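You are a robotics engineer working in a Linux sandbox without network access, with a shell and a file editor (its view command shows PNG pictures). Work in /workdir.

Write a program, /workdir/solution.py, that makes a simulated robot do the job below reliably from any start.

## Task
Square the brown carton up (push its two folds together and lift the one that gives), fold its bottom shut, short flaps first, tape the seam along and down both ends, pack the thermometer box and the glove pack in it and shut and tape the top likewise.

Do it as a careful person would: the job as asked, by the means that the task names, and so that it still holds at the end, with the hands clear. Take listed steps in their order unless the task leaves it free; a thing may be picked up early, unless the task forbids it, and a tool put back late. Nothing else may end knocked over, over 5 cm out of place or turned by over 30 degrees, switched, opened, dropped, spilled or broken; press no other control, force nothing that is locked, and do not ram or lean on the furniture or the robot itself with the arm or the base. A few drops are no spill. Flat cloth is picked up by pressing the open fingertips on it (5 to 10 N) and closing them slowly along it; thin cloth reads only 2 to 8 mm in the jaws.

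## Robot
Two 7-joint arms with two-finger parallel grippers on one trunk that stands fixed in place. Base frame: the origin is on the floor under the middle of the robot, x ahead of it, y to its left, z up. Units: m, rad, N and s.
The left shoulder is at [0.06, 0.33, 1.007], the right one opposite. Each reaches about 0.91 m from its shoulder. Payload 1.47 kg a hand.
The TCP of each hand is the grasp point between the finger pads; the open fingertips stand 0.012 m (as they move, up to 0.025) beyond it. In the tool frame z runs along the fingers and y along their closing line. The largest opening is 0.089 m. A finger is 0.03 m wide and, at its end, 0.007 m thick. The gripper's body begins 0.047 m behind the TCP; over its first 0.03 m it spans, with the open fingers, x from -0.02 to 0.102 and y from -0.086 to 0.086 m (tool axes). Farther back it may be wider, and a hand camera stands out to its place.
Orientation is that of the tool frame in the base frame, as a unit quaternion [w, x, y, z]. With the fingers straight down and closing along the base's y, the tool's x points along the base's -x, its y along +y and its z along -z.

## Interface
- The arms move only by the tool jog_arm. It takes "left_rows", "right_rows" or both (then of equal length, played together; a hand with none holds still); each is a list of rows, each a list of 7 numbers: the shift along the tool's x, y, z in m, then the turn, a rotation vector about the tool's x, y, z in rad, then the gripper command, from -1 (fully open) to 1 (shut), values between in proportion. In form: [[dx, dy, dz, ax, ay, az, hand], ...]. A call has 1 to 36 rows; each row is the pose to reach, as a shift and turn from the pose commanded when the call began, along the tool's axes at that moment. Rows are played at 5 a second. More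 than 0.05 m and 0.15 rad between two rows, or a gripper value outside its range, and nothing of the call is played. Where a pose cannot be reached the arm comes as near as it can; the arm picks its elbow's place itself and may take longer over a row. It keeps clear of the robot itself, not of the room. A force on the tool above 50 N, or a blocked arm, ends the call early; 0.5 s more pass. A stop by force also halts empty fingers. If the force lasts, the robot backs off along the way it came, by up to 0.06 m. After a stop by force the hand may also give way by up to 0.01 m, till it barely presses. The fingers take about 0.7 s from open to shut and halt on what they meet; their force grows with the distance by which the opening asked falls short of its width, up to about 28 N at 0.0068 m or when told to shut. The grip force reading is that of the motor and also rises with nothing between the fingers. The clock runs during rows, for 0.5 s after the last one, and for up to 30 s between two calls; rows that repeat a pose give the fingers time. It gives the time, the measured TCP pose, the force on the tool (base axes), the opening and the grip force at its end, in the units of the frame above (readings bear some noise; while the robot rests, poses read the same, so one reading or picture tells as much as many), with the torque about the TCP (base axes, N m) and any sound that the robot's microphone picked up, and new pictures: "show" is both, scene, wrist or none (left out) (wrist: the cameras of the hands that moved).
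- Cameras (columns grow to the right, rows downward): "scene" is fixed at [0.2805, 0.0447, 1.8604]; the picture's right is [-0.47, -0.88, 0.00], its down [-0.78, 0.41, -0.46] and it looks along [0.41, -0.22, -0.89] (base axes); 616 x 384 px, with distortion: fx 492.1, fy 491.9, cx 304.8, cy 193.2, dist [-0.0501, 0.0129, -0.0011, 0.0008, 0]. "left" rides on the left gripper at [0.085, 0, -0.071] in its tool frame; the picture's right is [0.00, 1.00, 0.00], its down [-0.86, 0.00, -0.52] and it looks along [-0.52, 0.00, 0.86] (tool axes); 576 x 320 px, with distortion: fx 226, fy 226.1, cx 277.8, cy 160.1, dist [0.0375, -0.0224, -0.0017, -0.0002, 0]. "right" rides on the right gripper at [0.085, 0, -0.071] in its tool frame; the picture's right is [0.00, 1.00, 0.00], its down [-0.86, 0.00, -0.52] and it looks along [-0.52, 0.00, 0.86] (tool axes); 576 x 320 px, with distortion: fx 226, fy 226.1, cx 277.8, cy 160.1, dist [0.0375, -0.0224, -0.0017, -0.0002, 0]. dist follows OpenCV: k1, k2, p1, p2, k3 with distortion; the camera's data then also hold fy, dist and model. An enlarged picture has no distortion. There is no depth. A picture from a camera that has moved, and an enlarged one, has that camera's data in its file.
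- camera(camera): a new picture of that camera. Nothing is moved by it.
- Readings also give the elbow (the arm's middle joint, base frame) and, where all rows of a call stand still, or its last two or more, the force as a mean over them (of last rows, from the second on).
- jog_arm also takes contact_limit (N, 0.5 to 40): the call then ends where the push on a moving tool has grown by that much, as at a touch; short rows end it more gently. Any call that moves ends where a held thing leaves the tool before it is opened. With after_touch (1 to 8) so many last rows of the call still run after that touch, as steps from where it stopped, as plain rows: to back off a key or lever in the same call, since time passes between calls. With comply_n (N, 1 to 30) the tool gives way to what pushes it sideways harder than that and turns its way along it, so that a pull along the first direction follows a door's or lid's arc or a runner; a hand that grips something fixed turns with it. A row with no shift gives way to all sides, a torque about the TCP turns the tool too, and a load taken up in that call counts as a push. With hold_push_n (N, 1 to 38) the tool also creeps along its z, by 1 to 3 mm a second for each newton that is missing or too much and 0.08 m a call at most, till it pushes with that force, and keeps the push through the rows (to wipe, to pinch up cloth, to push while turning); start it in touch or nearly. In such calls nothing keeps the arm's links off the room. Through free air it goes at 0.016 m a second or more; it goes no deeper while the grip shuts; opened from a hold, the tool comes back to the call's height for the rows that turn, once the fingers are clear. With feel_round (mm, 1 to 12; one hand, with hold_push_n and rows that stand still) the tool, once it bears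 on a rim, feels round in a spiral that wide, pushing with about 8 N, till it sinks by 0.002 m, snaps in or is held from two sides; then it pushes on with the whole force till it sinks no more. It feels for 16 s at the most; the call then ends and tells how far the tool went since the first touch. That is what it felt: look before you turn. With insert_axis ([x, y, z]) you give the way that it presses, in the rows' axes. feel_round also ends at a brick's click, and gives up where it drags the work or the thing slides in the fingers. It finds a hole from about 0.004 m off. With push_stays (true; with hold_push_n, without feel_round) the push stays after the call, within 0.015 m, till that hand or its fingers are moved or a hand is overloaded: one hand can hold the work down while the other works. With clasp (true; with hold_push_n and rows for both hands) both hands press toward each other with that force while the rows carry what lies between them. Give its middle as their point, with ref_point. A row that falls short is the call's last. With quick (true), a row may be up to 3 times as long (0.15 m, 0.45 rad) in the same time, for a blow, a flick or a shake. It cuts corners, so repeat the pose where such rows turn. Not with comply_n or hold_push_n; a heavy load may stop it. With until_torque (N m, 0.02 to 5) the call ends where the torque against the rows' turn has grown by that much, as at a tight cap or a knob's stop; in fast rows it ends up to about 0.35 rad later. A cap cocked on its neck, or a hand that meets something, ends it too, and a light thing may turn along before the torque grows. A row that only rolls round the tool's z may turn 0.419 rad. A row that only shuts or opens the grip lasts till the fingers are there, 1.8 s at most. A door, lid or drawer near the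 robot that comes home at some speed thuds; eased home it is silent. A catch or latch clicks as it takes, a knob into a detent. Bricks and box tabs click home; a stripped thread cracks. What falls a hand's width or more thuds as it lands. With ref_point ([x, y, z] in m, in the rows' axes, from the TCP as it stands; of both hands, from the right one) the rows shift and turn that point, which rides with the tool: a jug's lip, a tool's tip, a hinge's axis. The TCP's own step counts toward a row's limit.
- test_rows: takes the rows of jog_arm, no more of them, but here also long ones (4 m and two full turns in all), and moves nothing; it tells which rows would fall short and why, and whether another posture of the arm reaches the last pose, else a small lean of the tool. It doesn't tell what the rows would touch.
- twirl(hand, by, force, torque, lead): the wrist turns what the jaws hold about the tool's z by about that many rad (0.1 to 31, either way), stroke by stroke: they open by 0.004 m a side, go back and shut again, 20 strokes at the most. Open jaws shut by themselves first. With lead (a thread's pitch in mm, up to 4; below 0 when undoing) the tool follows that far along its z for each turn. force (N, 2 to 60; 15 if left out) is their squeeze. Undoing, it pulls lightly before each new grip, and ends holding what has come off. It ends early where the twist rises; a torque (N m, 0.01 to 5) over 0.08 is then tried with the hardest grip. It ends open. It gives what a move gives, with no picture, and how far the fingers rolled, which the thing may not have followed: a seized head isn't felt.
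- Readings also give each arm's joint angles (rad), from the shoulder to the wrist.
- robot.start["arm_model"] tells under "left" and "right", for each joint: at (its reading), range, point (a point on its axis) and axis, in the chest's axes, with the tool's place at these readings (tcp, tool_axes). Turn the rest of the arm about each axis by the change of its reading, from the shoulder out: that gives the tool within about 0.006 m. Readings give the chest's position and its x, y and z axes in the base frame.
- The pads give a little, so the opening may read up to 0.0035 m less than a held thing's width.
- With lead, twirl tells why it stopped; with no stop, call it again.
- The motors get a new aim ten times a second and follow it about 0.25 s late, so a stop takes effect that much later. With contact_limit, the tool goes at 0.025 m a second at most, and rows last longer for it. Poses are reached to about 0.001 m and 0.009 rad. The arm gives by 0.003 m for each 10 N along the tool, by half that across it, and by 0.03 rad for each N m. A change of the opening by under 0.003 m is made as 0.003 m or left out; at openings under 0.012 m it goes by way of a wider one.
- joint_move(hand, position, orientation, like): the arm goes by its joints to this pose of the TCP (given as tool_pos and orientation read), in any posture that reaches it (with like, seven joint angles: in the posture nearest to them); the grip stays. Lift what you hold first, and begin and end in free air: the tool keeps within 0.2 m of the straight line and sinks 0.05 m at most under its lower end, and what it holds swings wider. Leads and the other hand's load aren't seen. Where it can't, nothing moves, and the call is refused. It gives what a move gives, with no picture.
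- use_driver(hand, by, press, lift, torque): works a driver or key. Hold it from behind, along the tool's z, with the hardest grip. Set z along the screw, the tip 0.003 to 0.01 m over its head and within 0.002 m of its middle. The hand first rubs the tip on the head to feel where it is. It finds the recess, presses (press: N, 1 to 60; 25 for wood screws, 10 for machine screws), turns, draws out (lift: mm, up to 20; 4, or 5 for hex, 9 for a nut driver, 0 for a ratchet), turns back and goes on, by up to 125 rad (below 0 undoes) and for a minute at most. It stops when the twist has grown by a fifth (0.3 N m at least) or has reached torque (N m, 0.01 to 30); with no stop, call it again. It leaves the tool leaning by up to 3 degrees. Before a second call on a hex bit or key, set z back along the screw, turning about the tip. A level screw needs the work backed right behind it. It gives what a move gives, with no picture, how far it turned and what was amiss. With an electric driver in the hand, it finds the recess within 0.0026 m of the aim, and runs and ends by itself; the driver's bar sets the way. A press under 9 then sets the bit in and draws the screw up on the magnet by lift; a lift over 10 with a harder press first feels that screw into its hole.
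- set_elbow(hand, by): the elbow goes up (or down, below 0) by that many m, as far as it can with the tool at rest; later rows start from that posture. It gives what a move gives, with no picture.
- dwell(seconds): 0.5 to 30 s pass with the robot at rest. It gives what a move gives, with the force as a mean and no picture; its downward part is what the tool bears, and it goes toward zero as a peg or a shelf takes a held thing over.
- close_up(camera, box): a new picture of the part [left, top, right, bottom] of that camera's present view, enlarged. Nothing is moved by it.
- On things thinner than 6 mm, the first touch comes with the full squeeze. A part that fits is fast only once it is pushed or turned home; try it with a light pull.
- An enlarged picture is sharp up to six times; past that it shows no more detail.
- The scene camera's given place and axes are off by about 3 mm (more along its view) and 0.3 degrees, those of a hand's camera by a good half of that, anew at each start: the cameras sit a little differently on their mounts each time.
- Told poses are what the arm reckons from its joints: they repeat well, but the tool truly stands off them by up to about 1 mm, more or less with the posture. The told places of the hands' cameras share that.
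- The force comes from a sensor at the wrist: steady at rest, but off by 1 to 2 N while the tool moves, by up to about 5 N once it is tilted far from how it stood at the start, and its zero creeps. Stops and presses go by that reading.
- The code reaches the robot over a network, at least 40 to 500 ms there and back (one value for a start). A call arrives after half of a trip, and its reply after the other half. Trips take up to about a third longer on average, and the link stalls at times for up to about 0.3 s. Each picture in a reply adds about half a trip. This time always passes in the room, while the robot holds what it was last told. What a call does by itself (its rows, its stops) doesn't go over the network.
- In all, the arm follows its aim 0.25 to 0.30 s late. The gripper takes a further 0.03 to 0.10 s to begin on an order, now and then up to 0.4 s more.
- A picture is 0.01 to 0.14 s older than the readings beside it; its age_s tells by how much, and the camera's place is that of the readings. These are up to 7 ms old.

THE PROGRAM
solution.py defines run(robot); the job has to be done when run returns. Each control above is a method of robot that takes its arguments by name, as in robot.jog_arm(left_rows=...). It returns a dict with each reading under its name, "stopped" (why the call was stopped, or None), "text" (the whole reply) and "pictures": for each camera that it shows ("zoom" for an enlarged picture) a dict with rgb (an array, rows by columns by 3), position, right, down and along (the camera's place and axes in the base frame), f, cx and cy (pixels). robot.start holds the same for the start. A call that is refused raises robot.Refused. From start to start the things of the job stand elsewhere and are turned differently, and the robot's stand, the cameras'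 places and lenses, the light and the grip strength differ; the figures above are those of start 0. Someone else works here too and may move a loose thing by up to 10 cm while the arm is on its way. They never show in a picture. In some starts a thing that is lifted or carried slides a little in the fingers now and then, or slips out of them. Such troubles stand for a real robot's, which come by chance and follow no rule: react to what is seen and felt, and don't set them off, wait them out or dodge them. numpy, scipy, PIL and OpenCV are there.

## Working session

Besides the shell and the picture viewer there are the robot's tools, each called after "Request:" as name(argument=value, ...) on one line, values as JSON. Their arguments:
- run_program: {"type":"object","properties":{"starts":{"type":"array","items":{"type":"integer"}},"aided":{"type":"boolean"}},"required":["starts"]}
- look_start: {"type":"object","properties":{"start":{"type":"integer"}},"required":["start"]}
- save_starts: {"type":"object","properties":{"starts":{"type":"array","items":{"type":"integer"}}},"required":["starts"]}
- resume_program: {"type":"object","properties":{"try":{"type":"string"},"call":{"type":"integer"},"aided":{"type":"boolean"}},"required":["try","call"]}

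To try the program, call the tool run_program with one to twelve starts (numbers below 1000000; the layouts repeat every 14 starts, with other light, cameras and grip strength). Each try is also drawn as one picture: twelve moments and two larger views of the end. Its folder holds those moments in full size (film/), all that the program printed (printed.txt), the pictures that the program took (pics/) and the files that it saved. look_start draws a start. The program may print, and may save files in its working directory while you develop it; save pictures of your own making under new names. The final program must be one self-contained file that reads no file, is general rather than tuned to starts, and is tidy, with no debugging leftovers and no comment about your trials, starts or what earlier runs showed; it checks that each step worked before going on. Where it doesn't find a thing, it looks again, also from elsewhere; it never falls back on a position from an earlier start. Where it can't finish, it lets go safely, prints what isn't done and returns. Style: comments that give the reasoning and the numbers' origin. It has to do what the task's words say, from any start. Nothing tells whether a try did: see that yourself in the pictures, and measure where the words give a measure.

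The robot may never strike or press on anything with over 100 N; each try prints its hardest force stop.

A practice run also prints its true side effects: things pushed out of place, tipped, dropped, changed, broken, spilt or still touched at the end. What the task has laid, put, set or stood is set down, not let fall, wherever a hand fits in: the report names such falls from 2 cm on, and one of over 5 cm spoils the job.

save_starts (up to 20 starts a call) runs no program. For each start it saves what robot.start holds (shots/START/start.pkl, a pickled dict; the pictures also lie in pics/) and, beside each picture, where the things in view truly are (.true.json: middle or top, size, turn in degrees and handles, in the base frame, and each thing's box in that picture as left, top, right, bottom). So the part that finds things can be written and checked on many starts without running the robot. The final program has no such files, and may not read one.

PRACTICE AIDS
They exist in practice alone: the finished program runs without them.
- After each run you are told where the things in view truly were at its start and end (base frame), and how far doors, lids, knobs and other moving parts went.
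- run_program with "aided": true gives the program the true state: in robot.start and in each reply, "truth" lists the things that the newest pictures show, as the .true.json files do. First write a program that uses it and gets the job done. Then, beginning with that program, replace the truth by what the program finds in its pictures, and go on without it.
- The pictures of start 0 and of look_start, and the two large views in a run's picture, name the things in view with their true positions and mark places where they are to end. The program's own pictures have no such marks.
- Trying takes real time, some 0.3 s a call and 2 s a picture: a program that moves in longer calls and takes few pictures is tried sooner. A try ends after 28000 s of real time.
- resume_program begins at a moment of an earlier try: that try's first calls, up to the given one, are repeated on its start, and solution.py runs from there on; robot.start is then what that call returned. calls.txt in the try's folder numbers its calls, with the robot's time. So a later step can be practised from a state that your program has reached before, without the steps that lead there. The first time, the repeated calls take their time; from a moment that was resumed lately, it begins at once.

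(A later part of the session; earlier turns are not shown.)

Request:
run_program(starts=[201,137,124,131,128,127,140,141,142,143,144,145], aided=true)

```text
start 201: the program ran to its end; ended at 1090 s after 397 calls; force stops 0; side effects: none; picture: runs/070_start201/film.png
truly, at the start (base frame, m): thermometer box middle [0.73, 0.013, 0.74], turned -6.0 degrees; brown carton inside top [0.598, -0.164, 0.793], turned -77.0 degrees; glove pack middle [0.664, 0.148, 0.739], turned -27.0 degrees; brown carton front bottom flap middle [0.557, -0.173, 0.722], turned to 0.0 degrees (shut 90.0, open 0.0); brown carton left bottom flap middle [0.553, -0.138, 0.728], turned to 0.0 degrees (shut 90.0, open 0.0); brown carton back bottom flap middle [0.589, -0.309, 0.731], turned to 0.0 degrees (shut 90.0, open 0.0); brown carton left wall middle [0.633, -0.119, 0.728], turned to 2.0 degrees (shut 90.0, open 0.0); brown carton back wall middle [0.673, -0.29, 0.731], turned to 178.0 degrees (shut 90.0, open 0.0); pleated filter middle [0.7, 0.335, 0.731], turned 180.0 degrees
truly, at the end (base frame, m): brown carton middle [0.633, -0.103, 0.772], turned -20.0 degrees; brown carton back top flap middle [0.601, -0.207, 0.823], turned to 90.1 degrees (shut 90.0, open 0.0); brown carton left top flap middle [0.544, -0.146, 0.819], turned to 89.9 degrees (shut 90.0, open 0.0); brown carton back wall middle [0.589, -0.24, 0.772], turned to 92.6 degrees (shut 90.0, open 0.0); brown carton left wall middle [0.51, -0.135, 0.772], turned to 87.4 degrees (shut 90.0, open 0.0)
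truly, parts that move: brown carton front bottom flap turns from 90 (shut) to 0 (open) degrees: 0 at the start, -3.8 to 90.3 on the way, 90 at the end; brown carton left bottom flap turns from 90 (shut) to 0 (open) degrees: 0 at the start, 0 to 94.6 on the way, 89.7 at the end; brown carton back bottom flap turns from 90 (shut) to 0 (open) degrees: 0 at the start, -4.8 to 90.3 on the way, 90 at the end; brown carton left wall turns from 90 (shut) to 0 (open) degrees: 2 at the start, 2 to 103.3 on the way, 87.4 at the end; brown carton back wall turns from 90 (shut) to 0 (open) degrees: 178 at the start, 76.7 to 178 on the way, 92.6 at the end; brown carton back top flap turns from 90 (shut) to 0 (open) degrees: 0 at the start, -51.8 to 90.3 on the way, 90.1 at the end; brown carton left top flap turns from 90 (shut) to 0 (open) degrees: 0 at the start, 0 to 93 on the way, 89.9 at the end; brown carton front top flap turns from 90 (shut) to 0 (open) degrees: 0 at the start, -49.5 to 90.3 on the way, 90.2 at the end
STEPS 108 207s 232 269 297 395ss 395

start 137: the program ran to its end; ended at 824 s after 288 calls; force stops 0; side effects: none; picture: runs/070_start137/film.png
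truly, at the start (base frame, m): thermometer box middle [0.63, 0.018, 0.74], turned -16.0 degrees; brown carton inside top [0.644, -0.174, 0.793], turned -86.0 degrees; glove pack middle [0.759, 0.149, 0.739], turned -15.0 degrees; brown carton back bottom flap middle [0.612, -0.316, 0.731], turned to 0.0 degrees (shut 90.0, open 0.0); brown carton front bottom flap middle [0.602, -0.177, 0.722], turned to 0.0 degrees (shut 90.0, open 0.0); brown carton left bottom flap middle [0.603, -0.142, 0.728], turned to 0.0 degrees (shut 90.0, open 0.0); brown carton right bottom flap middle [0.619, -0.351, 0.724], turned to -0.0 degrees (shut 90.0, open 0.0)
truly, at the end (base frame, m): brown carton middle [0.618, -0.102, 0.841], turned 155.0 degrees; thermometer box middle [0.63, 0.018, 0.74], turned -16.0 degrees; brown carton inside top [0.588, -0.168, 0.886], turned 155.0 degrees; glove pack middle [0.759, 0.149, 0.739], turned -15.0 degrees; brown carton back bottom flap middle [0.567, -0.206, 0.914], turned to 52.1 degrees (shut 90.0, open 0.0); brown carton back wall middle [0.555, -0.232, 0.841], turned to 91.1 degrees (shut 90.0, open 0.0); brown carton right bottom flap middle [0.522, -0.138, 0.89], turned to 87.7 degrees (shut 90.0, open 0.0); brown carton right wall middle [0.489, -0.123, 0.841], turned to 88.9 degrees (shut 90.0, open 0.0); brown carton left bottom flap middle [0.651, -0.196, 0.89], turned to 87.7 degrees (shut 90.0, open 0.0); brown carton front bottom flap middle [0.606, -0.128, 0.914], turned to 52.1 degrees (shut 90.0, open 0.0); brown carton back top flap middle [0.555, -0.232, 0.755], turned to 0.6 degrees (shut 90.0, open 0.0)
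truly, parts that move: brown carton back bottom flap turns from 90 (shut) to 0 (open) degrees: 0 at the start, -4.8 to 90.3 on the way, 52.1 at the end; brown carton front bottom flap turns from 90 (shut) to 0 (open) degrees: 0 at the start, -4.2 to 90.3 on the way, 52.1 at the end; brown carton left bottom flap turns from 90 (shut) to 0 (open) degrees: 0 at the start, 0 to 94.4 on the way, 87.7 at the end; brown carton right bottom flap turns from 90 (shut) to 0 (open) degrees: -0 at the start, -0 to 94.6 on the way, 87.7 at the end; brown carton back wall turns from 90 (shut) to 0 (open) degrees: 178 at the start, 75.2 to 178 on the way, 91.1 at the end; brown carton left wall turns from 90 (shut) to 0 (open) degrees: 2 at the start, 2 to 104.8 on the way, 88.9 at the end; brown carton right wall turns from 90 (shut) to 0 (open) degrees: 2 at the start, 2 to 104.8 on the way, 88.9 at the end; brown carton back top flap turns from 90 (shut) to 0 (open) degrees: 0 at the start, -2.1 to 2.3 on the way, 0.6 at the end
While trying to shut and tape its bottom: the tape gun has slipped out of the right hand 156 f:1553 shut:1057 tape:1217
While trying to shut and tape its bottom: the tape gun is not to be seen 184 f:1553 shut:1056 fetch_gun:1157
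While trying to shut and tape its bottom: the tape gun is not to be seen 209 f:1553 shut:1056 fetch_gun:1157
While trying to shut and tape its bottom: the tape gun is not to be seen 235 f:1553 shut:1056 fetch_gun:1157
While trying to shut and tape its bottom: the tape gun is not to be seen 260 f:1553 shut:1056 fetch_gun:1157
While trying to shut and tape its bottom: the tape gun is not to be seen 285 f:1553 shut:1056 fetch_gun:1157
Not done: shut and tape its bottom; turn it over; pack the thermometer box; pack the glove pack; shut and tape its top; put the tape gun back 288 
STEPS 109

start 124: the program ran to its end; ended at 1205 s after 433 calls; force stops 0; side effects: none; picture: runs/070_start124/film.png
truly, at the start (base frame, m): brown carton middle [0.673, -0.177, 0.722], turned -89.0 degrees; thermometer box middle [0.717, -0.015, 0.74], turned -2.0 degrees; brown carton inside top [0.628, -0.178, 0.793], turned -89.0 degrees; glove pack middle [0.607, 0.127, 0.739], turned 5.0 degrees; pleated filter middle [0.65, 0.25, 0.731], turned 180.0 degrees; pleated filter middle [0.65, 0.335, 0.731], turned 180.0 degrees; filter cover middle [0.745, 0.243, 0.732], turned 180.0 degrees; filter cover middle [0.745, 0.335, 0.732], turned 180.0 degrees; brown carton front bottom flap middle [0.586, -0.178, 0.722], turned to 0.0 degrees (shut 90.0, open 0.0); brown carton left bottom flap middle [0.589, -0.143, 0.728], turned to 0.0 degrees (shut 90.0, open 0.0); brown carton back bottom flap middle [0.589, -0.318, 0.731], turned to 0.0 degrees (shut 90.0, open 0.0); outlet cover middle [0.835, 0.33, 0.731], turned 180.0 degrees; brown carton left wall middle [0.672, -0.142, 0.728], turned to 2.0 degrees (shut 90.0, open 0.0); brown carton back wall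 middle [0.675, -0.317, 0.731], turned to 178.0 degrees (shut 90.0, open 0.0)
truly, at the end (base frame, m): brown carton middle [0.638, -0.123, 0.772], turned -25.0 degrees; brown carton back top flap middle [0.598, -0.224, 0.823], turned to 90.0 degrees (shut 90.0, open 0.0); brown carton back wall middle [0.583, -0.256, 0.772], turned to 92.6 degrees (shut 90.0, open 0.0); brown carton left top flap middle [0.547, -0.158, 0.819], turned to 89.8 degrees (shut 90.0, open 0.0); brown carton left wall middle [0.514, -0.145, 0.772], turned to 87.4 degrees (shut 90.0, open 0.0)
truly, parts that move: brown carton front bottom flap turns from 90 (shut) to 0 (open) degrees: 0 at the start, -3.7 to 90.3 on the way, 90 at the end; brown carton left bottom flap turns from 90 (shut) to 0 (open) degrees: 0 at the start, 0 to 94.7 on the way, 89.7 at the end; brown carton back bottom flap turns from 90 (shut) to 0 (open) degrees: 0 at the start, -5 to 90.3 on the way, 90 at the end; brown carton left wall turns from 90 (shut) to 0 (open) degrees: 2 at the start, 2 to 104.1 on the way, 87.4 at the end; brown carton back wall turns from 90 (shut) to 0 (open) degrees: 178 at the start, 75.9 to 178 on the way, 92.6 at the end; brown carton back top flap turns from 90 (shut) to 0 (open) degrees: 0 at the start, -52.3 to 90.2 on the way, 90 at the end; brown carton left top flap turns from 90 (shut) to 0 (open) degrees: 0 at the start, -1.3 to 93 on the way, 89.8 at the end; brown carton front top flap turns from 90 (shut) to 0 (open) degrees: 0 at the start, -50.3 to 90.3 on the way, 90.2 at the end
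While trying to pack the glove pack: the glove pack has slipped out of the left hand 287 f:1553 <lambda>:882 put_in:1348
STEPS 109 208s 232 269 316t 433ss 433

start 131: the program ran to its end; ended at 962 s after 400 calls; force stops 0; side effects: none; picture: runs/070_start131/film.png
truly, at the start (base frame, m): brown carton middle [0.641, -0.154, 0.722], turned -77.0 degrees; thermometer box middle [0.73, 0.013, 0.74], turned -6.0 degrees; brown carton inside top [0.598, -0.164, 0.793], turned -77.0 degrees; glove pack middle [0.664, 0.148, 0.739], turned -27.0 degrees; brown carton left bottom flap middle [0.553, -0.138, 0.728], turned to 0.0 degrees (shut 90.0, open 0.0); brown carton front bottom flap middle [0.557, -0.173, 0.722], turned to 0.0 degrees (shut 90.0, open 0.0); brown carton back bottom flap middle [0.589, -0.309, 0.731], turned to 0.0 degrees (shut 90.0, open 0.0); brown carton left wall middle [0.633, -0.119, 0.728], turned to 2.0 degrees (shut 90.0, open 0.0); brown carton back wall middle [0.673, -0.29, 0.731], turned to 178.0 degrees (shut 90.0, open 0.0); pleated filter middle [0.7, 0.25, 0.731], turned 180.0 degrees
truly, at the end (base frame, m): brown carton middle [0.624, -0.111, 0.772], turned -20.0 degrees; brown carton back top flap middle [0.592, -0.214, 0.823], turned to 90.1 degrees (shut 90.0, open 0.0); brown carton left top flap middle [0.535, -0.153, 0.819], turned to 89.9 degrees (shut 90.0, open 0.0); brown carton back wall middle [0.579, -0.247, 0.772], turned to 92.3 degrees (shut 90.0, open 0.0); brown carton left wall middle [0.501, -0.142, 0.772], turned to 87.7 degrees (shut 90.0, open 0.0)
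truly, parts that move: brown carton left bottom flap turns from 90 (shut) to 0 (open) degrees: 0 at the start, 0 to 95.1 on the way, 89.7 at the end; brown carton front bottom flap turns from 90 (shut) to 0 (open) degrees: 0 at the start, -3.8 to 90.3 on the way, 90 at the end; brown carton back bottom flap turns from 90 (shut) to 0 (open) degrees: 0 at the start, -4.9 to 90.3 on the way, 90 at the end; brown carton left wall turns from 90 (shut) to 0 (open) degrees: 2 at the start, 2 to 105 on the way, 87.7 at the end; brown carton back wall turns from 90 (shut) to 0 (open) degrees: 178 at the start, 75 to 178 on the way, 92.3 at the end; brown carton back top flap turns from 90 (shut) to 0 (open) degrees: 0 at the start, -48.9 to 90.2 on the way, 90.1 at the end; brown carton left top flap turns from 90 (shut) to 0 (open) degrees: 0 at the start, -0.5 to 93.2 on the way, 89.9 at the end; brown carton front top flap turns from 90 (shut) to 0 (open) degrees: 0 at the start, -50.9 to 90.3 on the way, 90.2 at the end
STEPS 108 212s 236 273 301 400ss 400

start 128: the program ran to its end; ended at 1180 s after 448 calls; force stops 0; side effects: none; picture: runs/070_start128/film.png
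truly, at the start (base frame, m): brown carton middle [0.616, -0.152, 0.722], turned -92.0 degrees; thermometer box middle [0.753, 0.037, 0.74], turned -5.0 degrees; brown carton inside top [0.571, -0.15, 0.793], turned -92.0 degrees; glove pack middle [0.705, 0.138, 0.739], turned -2.0 degrees; brown carton back bottom flap middle [0.525, -0.289, 0.731], turned to 0.0 degrees (shut 90.0, open 0.0); brown carton front bottom flap middle [0.53, -0.149, 0.722], turned to 0.0 degrees (shut 90.0, open 0.0); brown carton left bottom flap middle [0.535, -0.114, 0.728], turned to 0.0 degrees (shut 90.0, open 0.0); pleated filter middle [0.65, 0.25, 0.731], turned 180.0 degrees; brown carton back wall middle [0.612, -0.291, 0.731], turned to 178.0 degrees (shut 90.0, open 0.0); brown carton left wall middle [0.617, -0.117, 0.728], turned to 2.0 degrees (shut 90.0, open 0.0); pleated filter middle [0.65, 0.335, 0.731], turned 180.0 degrees; filter cover middle [0.745, 0.243, 0.732], turned 180.0 degrees
truly, at the end (base frame, m): brown carton middle [0.632, -0.115, 0.772], turned -24.0 degrees; brown carton back top flap middle [0.593, -0.216, 0.823], turned to 90.1 degrees (shut 90.0, open 0.0); brown carton back wall middle [0.578, -0.249, 0.772], turned to 92.7 degrees (shut 90.0, open 0.0); brown carton left top flap middle [0.541, -0.151, 0.819], turned to 89.9 degrees (shut 90.0, open 0.0); brown carton left wall middle [0.508, -0.138, 0.772], turned to 87.3 degrees (shut 90.0, open 0.0)
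truly, parts that move: brown carton back bottom flap turns from 90 (shut) to 0 (open) degrees: 0 at the start, -4.9 to 90.3 on the way, 90 at the end; brown carton front bottom flap turns from 90 (shut) to 0 (open) degrees: 0 at the start, -3.6 to 90.3 on the way, 90 at the end; brown carton left bottom flap turns from 90 (shut) to 0 (open) degrees: 0 at the start, 0 to 94.5 on the way, 89.7 at the end; brown carton back wall turns from 90 (shut) to 0 (open) degrees: 178 at the start, 75.7 to 178 on the way, 92.7 at the end; brown carton left wall turns from 90 (shut) to 0 (open) degrees: 2 at the start, 2 to 104.3 on the way, 87.3 at the end; brown carton back top flap turns from 90 (shut) to 0 (open) degrees: 0 at the start, -52.3 to 90.3 on the way, 90.1 at the end; brown carton front top flap turns from 90 (shut) to 0 (open) degrees: 0 at the start, -48.7 to 90.3 on the way, 90.2 at the end; brown carton left top flap turns from 90 (shut) to 0 (open) degrees: 0 at the start, -1.1 to 93.5 on the way, 89.9 at the end
While trying to shut and tape its bottom: the tape gun has slipped out of the right hand 152 f:1553 shut:1056 fetch_gun:1161
STEPS 107 235ts 278 316 344 447ss 447

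start 127: the program ran to its end; ended at 1023 s after 412 calls; force stops 0; side effects: none; picture: runs/070_start127/film.png
truly, at the start (base frame, m): brown carton middle [0.667, -0.218, 0.722], turned -78.0 degrees; thermometer box middle [0.79, -0.027, 0.74], turned 3.0 degrees; brown carton inside top [0.623, -0.227, 0.793], turned -78.0 degrees; glove pack middle [0.735, 0.07, 0.739], turned -7.0 degrees; brown carton back bottom flap middle [0.61, -0.372, 0.731], turned to 0.0 degrees (shut 90.0, open 0.0); brown carton front bottom flap middle [0.582, -0.235, 0.722], turned to 0.0 degrees (shut 90.0, open 0.0); brown carton left bottom flap middle [0.579, -0.2, 0.728], turned to 0.0 degrees (shut 90.0, open 0.0); brown carton back wall middle [0.695, -0.355, 0.731], turned to 178.0 degrees (shut 90.0, open 0.0); brown carton left wall middle [0.66, -0.183, 0.728], turned to 2.0 degrees (shut 90.0, open 0.0); brown carton back top flap middle [0.78, -0.337, 0.731], turned to 0.0 degrees (shut 90.0, open 0.0); brown carton front top flap middle [0.751, -0.2, 0.722], turned to 0.0 degrees (shut 90.0, open 0.0); brown carton left top flap middle [0.74, -0.167, 0.728], turned to 0.0 degrees (shut 90.0, open 0.0); red tape gun middle [0.788, -0.552, 0.749], turned 31.0 degrees
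truly, at the end (base frame, m): brown carton middle [0.638, -0.117, 0.772], turned -24.0 degrees; brown carton back top flap middle [0.599, -0.218, 0.823], turned to 90.1 degrees (shut 90.0, open 0.0); brown carton back wall middle [0.584, -0.251, 0.772], turned to 92.7 degrees (shut 90.0, open 0.0); brown carton left top flap middle [0.547, -0.153, 0.819], turned to 89.9 degrees (shut 90.0, open 0.0); brown carton left wall middle [0.514, -0.14, 0.772], turned to 87.3 degrees (shut 90.0, open 0.0)
truly, parts that move: brown carton back bottom flap turns from 90 (shut) to 0 (open) degrees: 0 at the start, -5.2 to 90.3 on the way, 90 at the end; brown carton front bottom flap turns from 90 (shut) to 0 (open) degrees: 0 at the start, -3.7 to 90.3 on the way, 90 at the end; brown carton left bottom flap turns from 90 (shut) to 0 (open) degrees: 0 at the start, 0 to 93.7 on the way, 89.7 at the end; brown carton back wall turns from 90 (shut) to 0 (open) degrees: 178 at the start, 75.7 to 178 on the way, 92.7 at the end; brown carton left wall turns from 90 (shut) to 0 (open) degrees: 2 at the start, 2 to 104.3 on the way, 87.3 at the end; brown carton back top flap turns from 90 (shut) to 0 (open) degrees: 0 at the start, -52.8 to 90.3 on the way, 90.1 at the end; brown carton front top flap turns from 90 (shut) to 0 (open) degrees: 0 at the start, -49.7 to 90.3 on the way, 90.2 at the end; brown carton left top flap turns from 90 (shut) to 0 (open) degrees: 0 at the start, 0 to 93.3 on the way, 89.9 at the end
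STEPS 108 206s 231 268 296 412ss 412

start 140: the program ran to its end; ended at 973 s after 398 calls; force stops 0; side effects: none; picture: runs/070_start140/film.png
truly, at the start (base frame, m): thermometer box middle [0.76, 0.0, 0.74], turned -21.0 degrees; brown carton inside top [0.632, -0.214, 0.793], turned -106.0 degrees; glove pack middle [0.741, 0.105, 0.739], turned 0.0 degrees; brown carton back bottom flap middle [0.554, -0.338, 0.731], turned to 0.0 degrees (shut 90.0, open 0.0); brown carton right bottom flap middle [0.548, -0.373, 0.724], turned to -0.0 degrees (shut 90.0, open 0.0); brown carton back wall middle [0.637, -0.361, 0.731], turned to 178.0 degrees (shut 90.0, open 0.0); brown carton right wall middle [0.628, -0.395, 0.724], turned to 2.0 degrees (shut 90.0, open 0.0); brown carton front bottom flap middle [0.592, -0.203, 0.722], turned to 0.0 degrees (shut 90.0, open 0.0); brown carton left bottom flap middle [0.605, -0.17, 0.728], turned to 0.0 degrees (shut 90.0, open 0.0); pleated filter middle [0.65, 0.335, 0.731], turned 180.0 degrees; brown carton left wall middle [0.684, -0.192, 0.728], turned to 2.0 degrees (shut 90.0, open 0.0); brown carton back top flap middle [0.72, -0.384, 0.731], turned to 0.0 degrees (shut 90.0, open 0.0); brown carton right top flap middle [0.707, -0.417, 0.724], turned to -0.0 degrees (shut 90.0, open 0.0)
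truly, at the end (base frame, m): brown carton middle [0.634, -0.113, 0.772], turned -23.0 degrees; brown carton back top flap middle [0.596, -0.215, 0.823], turned to 90.2 degrees (shut 90.0, open 0.0); brown carton left top flap middle [0.543, -0.152, 0.819], turned to 89.9 degrees (shut 90.0, open 0.0); brown carton back wall middle [0.582, -0.248, 0.772], turned to 92.3 degrees (shut 90.0, open 0.0); brown carton left wall middle [0.51, -0.139, 0.772], turned to 87.7 degrees (shut 90.0, open 0.0)
truly, parts that move: brown carton back bottom flap turns from 90 (shut) to 0 (open) degrees: 0 at the start, -5.1 to 90.3 on the way, 90 at the end; brown carton right bottom flap turns from 90 (shut) to 0 (open) degrees: -0 at the start, -0.2 to 94.4 on the way, 89.7 at the end; brown carton back wall turns from 90 (shut) to 0 (open) degrees: 178 at the start, 75.4 to 178 on the way, 92.3 at the end; brown carton right wall turns from 90 (shut) to 0 (open) degrees: 2 at the start, 2 to 104.6 on the way, 87.7 at the end; brown carton front bottom flap turns from 90 (shut) to 0 (open) degrees: 0 at the start, -3.6 to 90.3 on the way, 90 at the end; brown carton left bottom flap turns from 90 (shut) to 0 (open) degrees: 0 at the start, 0 to 95.3 on the way, 89.7 at the end; brown carton left wall turns from 90 (shut) to 0 (open) degrees: 2 at the start, 2 to 104.6 on the way, 87.7 at the end; brown carton back top flap turns from 90 (shut) to 0 (open) degrees: 0 at the start, -51.4 to 90.3 on the way, 90.2 at the end
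STEPS 108 208s 233 270 298 398ss 398

start 141: the program ran to its end; ended at 996 s after 394 calls; force stops 0; side effects: none; picture: runs/070_start141/film.png
truly, at the start (base frame, m): brown carton middle [0.667, -0.217, 0.722], turned -78.0 degrees; thermometer box middle [0.79, -0.027, 0.74], turned 3.0 degrees; brown carton inside top [0.623, -0.226, 0.793], turned -78.0 degrees; glove pack middle [0.735, 0.07, 0.739], turned -7.0 degrees; brown carton back bottom flap middle [0.611, -0.372, 0.731], turned to 0.0 degrees (shut 90.0, open 0.0); brown carton front bottom flap middle [0.582, -0.235, 0.722], turned to 0.0 degrees (shut 90.0, open 0.0); brown carton left bottom flap middle [0.579, -0.2, 0.728], turned to 0.0 degrees (shut 90.0, open 0.0); brown carton back wall middle [0.695, -0.354, 0.731], turned to 178.0 degrees (shut 90.0, open 0.0); brown carton left wall middle [0.66, -0.183, 0.728], turned to 2.0 degrees (shut 90.0, open 0.0); brown carton back top flap middle [0.78, -0.337, 0.731], turned to 0.0 degrees (shut 90.0, open 0.0); brown carton front top flap middle [0.751, -0.2, 0.722], turned to 0.0 degrees (shut 90.0, open 0.0); brown carton left top flap middle [0.74, -0.166, 0.728], turned to 0.0 degrees (shut 90.0, open 0.0); red tape gun middle [0.789, -0.551, 0.749], turned 31.0 degrees
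truly, at the end (base frame, m): brown carton middle [0.626, -0.118, 0.772], turned -23.0 degrees; brown carton back top flap middle [0.59, -0.22, 0.823], turned to 90.1 degrees (shut 90.0, open 0.0); brown carton left top flap middle [0.536, -0.157, 0.819], turned to 89.8 degrees (shut 90.0, open 0.0); brown carton back wall middle [0.576, -0.252, 0.772], turned to 92.3 degrees (shut 90.0, open 0.0); brown carton left wall middle [0.502, -0.144, 0.772], turned to 87.7 degrees (shut 90.0, open 0.0); brown carton front top flap middle [0.613, -0.151, 0.823], turned to 90.2 degrees (shut 90.0, open 0.0)
truly, parts that move: brown carton back bottom flap turns from 90 (shut) to 0 (open) degrees: 0 at the start, -4.9 to 90.3 on the way, 90 at the end; brown carton front bottom flap turns from 90 (shut) to 0 (open) degrees: 0 at the start, -3.6 to 90.3 on the way, 90 at the end; brown carton left bottom flap turns from 90 (shut) to 0 (open) degrees: 0 at the start, 0 to 95.6 on the way, 89.7 at the end; brown carton back wall turns from 90 (shut) to 0 (open) degrees: 178 at the start, 75.9 to 178 on the way, 92.3 at the end; brown carton left wall turns from 90 (shut) to 0 (open) degrees: 2 at the start, 2 to 104.1 on the way, 87.7 at the end; brown carton back top flap turns from 90 (shut) to 0 (open) degrees: 0 at the start, -52.2 to 90.2 on the way, 90.1 at the end; brown carton front top flap turns from 90 (shut) to 0 (open) degrees: 0 at the start, -50.1 to 90.3 on the way, 90.2 at the end; brown carton left top flap turns from 90 (shut) to 0 (open) degrees: 0 at the start, -0.2 to 93.4 on the way, 89.8 at the end
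STEPS 108 205s 230 267 295 394ss 394

start 142: the program ran to its end; ended at 1103 s after 395 calls; force stops 0; side effects: none; picture: runs/070_start142/film.png
truly, at the start (base frame, m): thermometer box middle [0.753, 0.037, 0.74], turned -5.0 degrees; brown carton inside top [0.571, -0.15, 0.793], turned -92.0 degrees; glove pack middle [0.705, 0.138, 0.739], turned -2.0 degrees; brown carton back bottom flap middle [0.525, -0.289, 0.731], turned to 0.0 degrees (shut 90.0, open 0.0); brown carton front bottom flap middle [0.53, -0.149, 0.722], turned to 0.0 degrees (shut 90.0, open 0.0); brown carton left bottom flap middle [0.535, -0.114, 0.728], turned to 0.0 degrees (shut 90.0, open 0.0); brown carton back wall middle [0.612, -0.291, 0.731], turned to 178.0 degrees (shut 90.0, open 0.0); brown carton left wall middle [0.617, -0.117, 0.728], turned to 2.0 degrees (shut 90.0, open 0.0); pleated filter middle [0.65, 0.335, 0.731], turned 180.0 degrees
truly, at the end (base frame, m): brown carton middle [0.622, -0.115, 0.772], turned -23.0 degrees; brown carton back top flap middle [0.585, -0.216, 0.823], turned to 90.1 degrees (shut 90.0, open 0.0); brown carton left top flap middle [0.531, -0.154, 0.819], turned to 89.9 degrees (shut 90.0, open 0.0); brown carton back wall middle [0.571, -0.249, 0.772], turned to 92.0 degrees (shut 90.0, open 0.0); brown carton left wall middle [0.498, -0.141, 0.772], turned to 88.0 degrees (shut 90.0, open 0.0); brown carton front top flap middle [0.608, -0.148, 0.823], turned to 90.2 degrees (shut 90.0, open 0.0)
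truly, parts that move: brown carton back bottom flap turns from 90 (shut) to 0 (open) degrees: 0 at the start, -6.5 to 90.3 on the way, 90 at the end; brown carton front bottom flap turns from 90 (shut) to 0 (open) degrees: 0 at the start, -3.9 to 90.3 on the way, 90 at the end; brown carton left bottom flap turns from 90 (shut) to 0 (open) degrees: 0 at the start, 0 to 95 on the way, 89.7 at the end; brown carton back wall turns from 90 (shut) to 0 (open) degrees: 178 at the start, 72.7 to 178 on the way, 92 at the end; brown carton left wall turns from 90 (shut) to 0 (open) degrees: 2 at the start, 2 to 107.3 on the way, 88 at the end; brown carton back top flap turns from 90 (shut) to 0 (open) degrees: 0 at the start, -52.6 to 90.3 on the way, 90.1 at the end; brown carton front top flap turns from 90 (shut) to 0 (open) degrees: 0 at the start, -48.8 to 90.3 on the way, 90.2 at the end; brown carton left top flap turns from 90 (shut) to 0 (open) degrees: 0 at the start, 0 to 93.1 on the way, 89.9 at the end
While trying to pack the thermometer box: the thermometer box has slipped out of the left hand 238 f:1553 <lambda>:881 put_in:1348
STEPS 89 187s 212 268t 296 395ss 395

start 143: the program ran to its end; ended at 1224 s after 438 calls; force stops 0; side effects: none; picture: runs/070_start143/film.png
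truly, at the start (base frame, m): thermometer box middle [0.724, -0.011, 0.74], turned 2.0 degrees; brown carton inside top [0.661, -0.183, 0.793], turned -117.0 degrees; glove pack middle [0.624, 0.112, 0.739], turned 0.0 degrees; brown carton back bottom flap middle [0.561, -0.289, 0.731], turned to 0.0 degrees (shut 90.0, open 0.0); brown carton right bottom flap middle [0.548, -0.322, 0.724], turned to -0.0 degrees (shut 90.0, open 0.0); brown carton back wall middle [0.638, -0.328, 0.731], turned to 178.0 degrees (shut 90.0, open 0.0); brown carton front bottom flap middle [0.624, -0.164, 0.722], turned to 0.0 degrees (shut 90.0, open 0.0); brown carton left bottom flap middle [0.643, -0.134, 0.728], turned to 0.0 degrees (shut 90.0, open 0.0); pleated filter middle [0.65, 0.25, 0.731], turned 180.0 degrees; brown carton back top flap middle [0.715, -0.367, 0.731], turned to 0.0 degrees (shut 90.0, open 0.0); brown carton left wall middle [0.717, -0.172, 0.728], turned to 2.0 degrees (shut 90.0, open 0.0); pleated filter middle [0.65, 0.335, 0.731], turned 180.0 degrees; filter cover middle [0.745, 0.243, 0.732], turned 180.0 degrees; brown carton front top flap middle [0.778, -0.242, 0.722], turned to 0.0 degrees (shut 90.0, open 0.0)
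truly, at the end (base frame, m): brown carton middle [0.638, -0.121, 0.772], turned -25.0 degrees; brown carton back top flap middle [0.595, -0.22, 0.823], turned to 90.1 degrees (shut 90.0, open 0.0); brown carton back wall middle [0.58, -0.253, 0.772], turned to 91.1 degrees (shut 90.0, open 0.0); brown carton left top flap middle [0.545, -0.157, 0.819], turned to 89.9 degrees (shut 90.0, open 0.0); brown carton left wall middle [0.512, -0.142, 0.772], turned to 88.9 degrees (shut 90.0, open 0.0)
truly, parts that move: brown carton back bottom flap turns from 90 (shut) to 0 (open) degrees: 0 at the start, -4.8 to 90.3 on the way, 90 at the end; brown carton right bottom flap turns from 90 (shut) to 0 (open) degrees: -0 at the start, -0 to 94.2 on the way, 89.7 at the end; brown carton back wall turns from 90 (shut) to 0 (open) degrees: 178 at the start, 75.2 to 178 on the way, 91.1 at the end; brown carton front bottom flap turns from 90 (shut) to 0 (open) degrees: 0 at the start, -3.7 to 90.3 on the way, 90 at the end; brown carton left bottom flap turns from 90 (shut) to 0 (open) degrees: 0 at the start, 0 to 95.1 on the way, 89.7 at the end; brown carton back top flap turns from 90 (shut) to 0 (open) degrees: 0 at the start, -52.6 to 90.3 on the way, 90.1 at the end; brown carton left wall turns from 90 (shut) to 0 (open) degrees: 2 at the start, 2 to 104.8 on the way, 88.9 at the end; brown carton front top flap turns from 90 (shut) to 0 (open) degrees: 0 at the start, -48.4 to 90.3 on the way, 90.2 at the end
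STEPS 118 217s 242 293 321 438ss 438

start 144: the program ran to its end; ended at 1207 s after 456 calls; force stops 0; side effects: none; picture: runs/070_start144/film.png
truly, at the start (base frame, m): thermometer box middle [0.649, 0.009, 0.74], turned 4.0 degrees; brown carton inside top [0.642, -0.149, 0.793], turned -87.0 degrees; glove pack middle [0.721, 0.098, 0.739], turned 6.0 degrees; brown carton back bottom flap middle [0.607, -0.291, 0.731], turned to 0.0 degrees (shut 90.0, open 0.0); brown carton back wall middle [0.694, -0.286, 0.731], turned to 178.0 degrees (shut 90.0, open 0.0); brown carton front bottom flap middle [0.601, -0.151, 0.722], turned to 0.0 degrees (shut 90.0, open 0.0); brown carton left bottom flap middle [0.603, -0.116, 0.728], turned to 0.0 degrees (shut 90.0, open 0.0); brown carton left wall middle [0.685, -0.112, 0.728], turned to 2.0 degrees (shut 90.0, open 0.0); brown carton back top flap middle [0.78, -0.282, 0.731], turned to 0.0 degrees (shut 90.0, open 0.0); brown carton front top flap middle [0.773, -0.143, 0.722], turned to 0.0 degrees (shut 90.0, open 0.0); brown carton left top flap middle [0.768, -0.108, 0.728], turned to 0.0 degrees (shut 90.0, open 0.0); red tape gun middle [0.781, -0.517, 0.749], turned 11.0 degrees
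truly, at the end (base frame, m): brown carton middle [0.618, -0.112, 0.772], turned -20.0 degrees; brown carton back top flap middle [0.586, -0.215, 0.823], turned to 90.0 degrees (shut 90.0, open 0.0); brown carton left top flap middle [0.53, -0.154, 0.819], turned to 89.8 degrees (shut 90.0, open 0.0); brown carton back wall middle [0.574, -0.248, 0.772], turned to 92.6 degrees (shut 90.0, open 0.0); brown carton left wall middle [0.496, -0.143, 0.772], turned to 87.4 degrees (shut 90.0, open 0.0); brown carton front top flap middle [0.605, -0.145, 0.823], turned to 90.2 degrees (shut 90.0, open 0.0)
truly, parts that move: brown carton back bottom flap turns from 90 (shut) to 0 (open) degrees: 0 at the start, -5.3 to 90.3 on the way, 90 at the end; brown carton back wall turns from 90 (shut) to 0 (open) degrees: 178 at the start, 75.4 to 178 on the way, 92.6 at the end; brown carton front bottom flap turns from 90 (shut) to 0 (open) degrees: 0 at the start, -3.5 to 90.3 on the way, 90 at the end; brown carton left bottom flap turns from 90 (shut) to 0 (open) degrees: 0 at the start, 0 to 94.5 on the way, 89.7 at the end; brown carton left wall turns from 90 (shut) to 0 (open) degrees: 2 at the start, 2 to 104.6 on the way, 87.4 at the end; brown carton back top flap turns from 90 (shut) to 0 (open) degrees: 0 at the start, -51.9 to 90.2 on the way, 90 at the end; brown carton front top flap turns from 90 (shut) to 0 (open) degrees: 0 at the start, -49.9 to 90.3 on the way, 90.2 at the end; brown carton left top flap turns from 90 (shut) to 0 (open) degrees: 0 at the start, -1 to 94.4 on the way, 89.8 at the end
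While trying to pack the glove pack: the glove pack has slipped out of the left hand 300 f:1553 <lambda>:882 put_in:1348
While trying to shut and tape its top: the tape gun has slipped out of the right hand 413 f:1553 shut:1060 set_down:1444
While trying to put the tape gun back: the tape gun is not to be seen 432 f:1553 stow_gun:1269 fetch_gun:1157
While trying to put the tape gun back: the tape gun is not to be seen 440 f:1553 stow_gun:1269 fetch_gun:1157
While trying to put the tape gun back: the tape gun is not to be seen 448 f:1553 stow_gun:1269 fetch_gun:1157
While trying to put the tape gun back: the tape gun is not to be seen 456 f:1553 stow_gun:1269 fetch_gun:1157
Not done: put the tape gun back 456 
STEPS 108 207s 232 282 329t 424sst

start 145: the program ran to its end; ended at 1102 s after 419 calls; force stops 0; side effects: none; picture: runs/070_start145/film.png
truly, at the start (base frame, m): brown carton middle [0.641, -0.154, 0.722], turned -77.0 degrees; thermometer box middle [0.73, 0.013, 0.74], turned -6.0 degrees; brown carton inside top [0.598, -0.164, 0.793], turned -77.0 degrees; glove pack middle [0.664, 0.148, 0.739], turned -27.0 degrees; brown carton left bottom flap middle [0.553, -0.138, 0.728], turned to 0.0 degrees (shut 90.0, open 0.0); brown carton front bottom flap middle [0.557, -0.173, 0.722], turned to 0.0 degrees (shut 90.0, open 0.0); brown carton back bottom flap middle [0.589, -0.309, 0.731], turned to 0.0 degrees (shut 90.0, open 0.0); brown carton left wall middle [0.633, -0.119, 0.728], turned to 2.0 degrees (shut 90.0, open 0.0); pleated filter middle [0.7, 0.25, 0.731], turned 180.0 degrees; brown carton back wall middle [0.673, -0.29, 0.731], turned to 178.0 degrees (shut 90.0, open 0.0); pleated filter middle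 [0.7, 0.335, 0.731], turned 180.0 degrees
truly, at the end (base frame, m): brown carton middle [0.632, -0.124, 0.772], turned -27.0 degrees; brown carton back top flap middle [0.589, -0.223, 0.823], turned to 90.1 degrees (shut 90.0, open 0.0); brown carton back wall middle [0.573, -0.255, 0.772], turned to 92.6 degrees (shut 90.0, open 0.0); brown carton left top flap middle [0.54, -0.156, 0.819], turned to 89.9 degrees (shut 90.0, open 0.0); brown carton left wall middle [0.507, -0.141, 0.772], turned to 87.4 degrees (shut 90.0, open 0.0); brown carton right top flap middle [0.666, -0.223, 0.819], turned to 89.9 degrees (shut 90.0, open 0.0); brown carton front top flap middle [0.616, -0.156, 0.823], turned to 90.2 degrees (shut 90.0, open 0.0)
truly, parts that move: brown carton left bottom flap turns from 90 (shut) to 0 (open) degrees: 0 at the start, 0 to 95.7 on the way, 89.7 at the end; brown carton front bottom flap turns from 90 (shut) to 0 (open) degrees: 0 at the start, -3.5 to 90.3 on the way, 90 at the end; brown carton back bottom flap turns from 90 (shut) to 0 (open) degrees: 0 at the start, -5 to 90.3 on the way, 90 at the end; brown carton left wall turns from 90 (shut) to 0 (open) degrees: 2 at the start, 2 to 104.2 on the way, 87.4 at the end; brown carton back wall turns from 90 (shut) to 0 (open) degrees: 178 at the start, 75.8 to 178 on the way, 92.6 at the end; brown carton back top flap turns from 90 (shut) to 0 (open) degrees: 0 at the start, -52.5 to 90.3 on the way, 90.1 at the end; brown carton left top flap turns from 90 (shut) to 0 (open) degrees: 0 at the start, -0.8 to 93.6 on the way, 89.9 at the end; brown carton front top flap turns from 90 (shut) to 0 (open) degrees: 0 at the start, -48.6 to 90.3 on the way, 90.2 at the end
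STEPS 108 210s 253 291 319 419ss 419
```

```bash
cd /workdir; ls; ls src dev tmp | head -150; cat dev/lg.sh; wc -l src/*.py
```

```text
dev
pics
runs
shots
solution.py
src
start0
tmp
dev:
base.py
c1.py
e1.py
e10.py
e11.py
e12.py
e13.py
e14.py
e15.py
e16.py
e17.py
e18.py
e19.py
e2.py
e20.py
e21.py
e22.py
e23.py
e24.py
e3.py
e4.py
e5.py
e6.py
e7.py
e8.py
e9.py
ed.py
geo.py
gun.py
inst.py
kin.py
lg.sh
mk.sh
mock.py
mont.py
off.py
pr.sh
res.py
rp.py
s6.py
tail.py
tr.py
v.py
v2.py
v3.py
v4.py
v5.py
v6.py
v7.py

src:
a_core.py
b_things.py
c_eyes.py
d_job.py
final.sh
mk.sh
old

tmp:
a.png
b.png
c_eyes.bak
col.pkl
d1.py
d2.py
d3.py
d4.py
d5.py
e.py
final_v1.py
log.txt
q1.py
q2.py
q3.py
q4.py
q5.py
q6.py
q7.py
q8.py
src_ctx8_start
t1.py
t2.py
t3.py
t4.py
t5.py
x.py
#!/bin/bash
# lg.sh run from to [grep]  : compact log
d=$(ls -d /workdir/runs/$1* 2>/dev/null | head -1); [ "$1" = last ] && d=$(ls -dt /workdir/runs/* | head -1)
awk -v a=${2:-0} -v b=${3:-9999} '($1+0>=a && $1+0<=b && $1!="NOTE")' $d/log.txt | grep -E "${4:-.}" | sed -E 's/ +/ /g; s/\[ /[/g; s/([^0-9])0\.([0-9])/\1.\2/g; s/ t(0|90|180)\b//; s/fold_//; s/_flaps//; s/_carton//; s/(rip,? ?)/r/g; s/stopped in row//' | python3 -c "
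import sys,re
last=None
for l in sys.stdin:
    l=l.rstrip(); m=re.match(r'(\d+ \S+ \S+ \S+ )(.* y-?\d+(?: t\d+)?)(.*)',l)
    if m and ' SEE ' not in l:
        toks=re.findall(r'[CF]\[.*?\]|\S+',m.group(2)); new=[t for t in toks if last is None or t not in last]; last=toks
        l=m.group(1)+' '.join(new)+m.group(3)
    print(l[:190])
"
  443 src/a_core.py
  120 src/b_things.py
  279 src/c_eyes.py
  643 src/d_job.py
 1485 total
```

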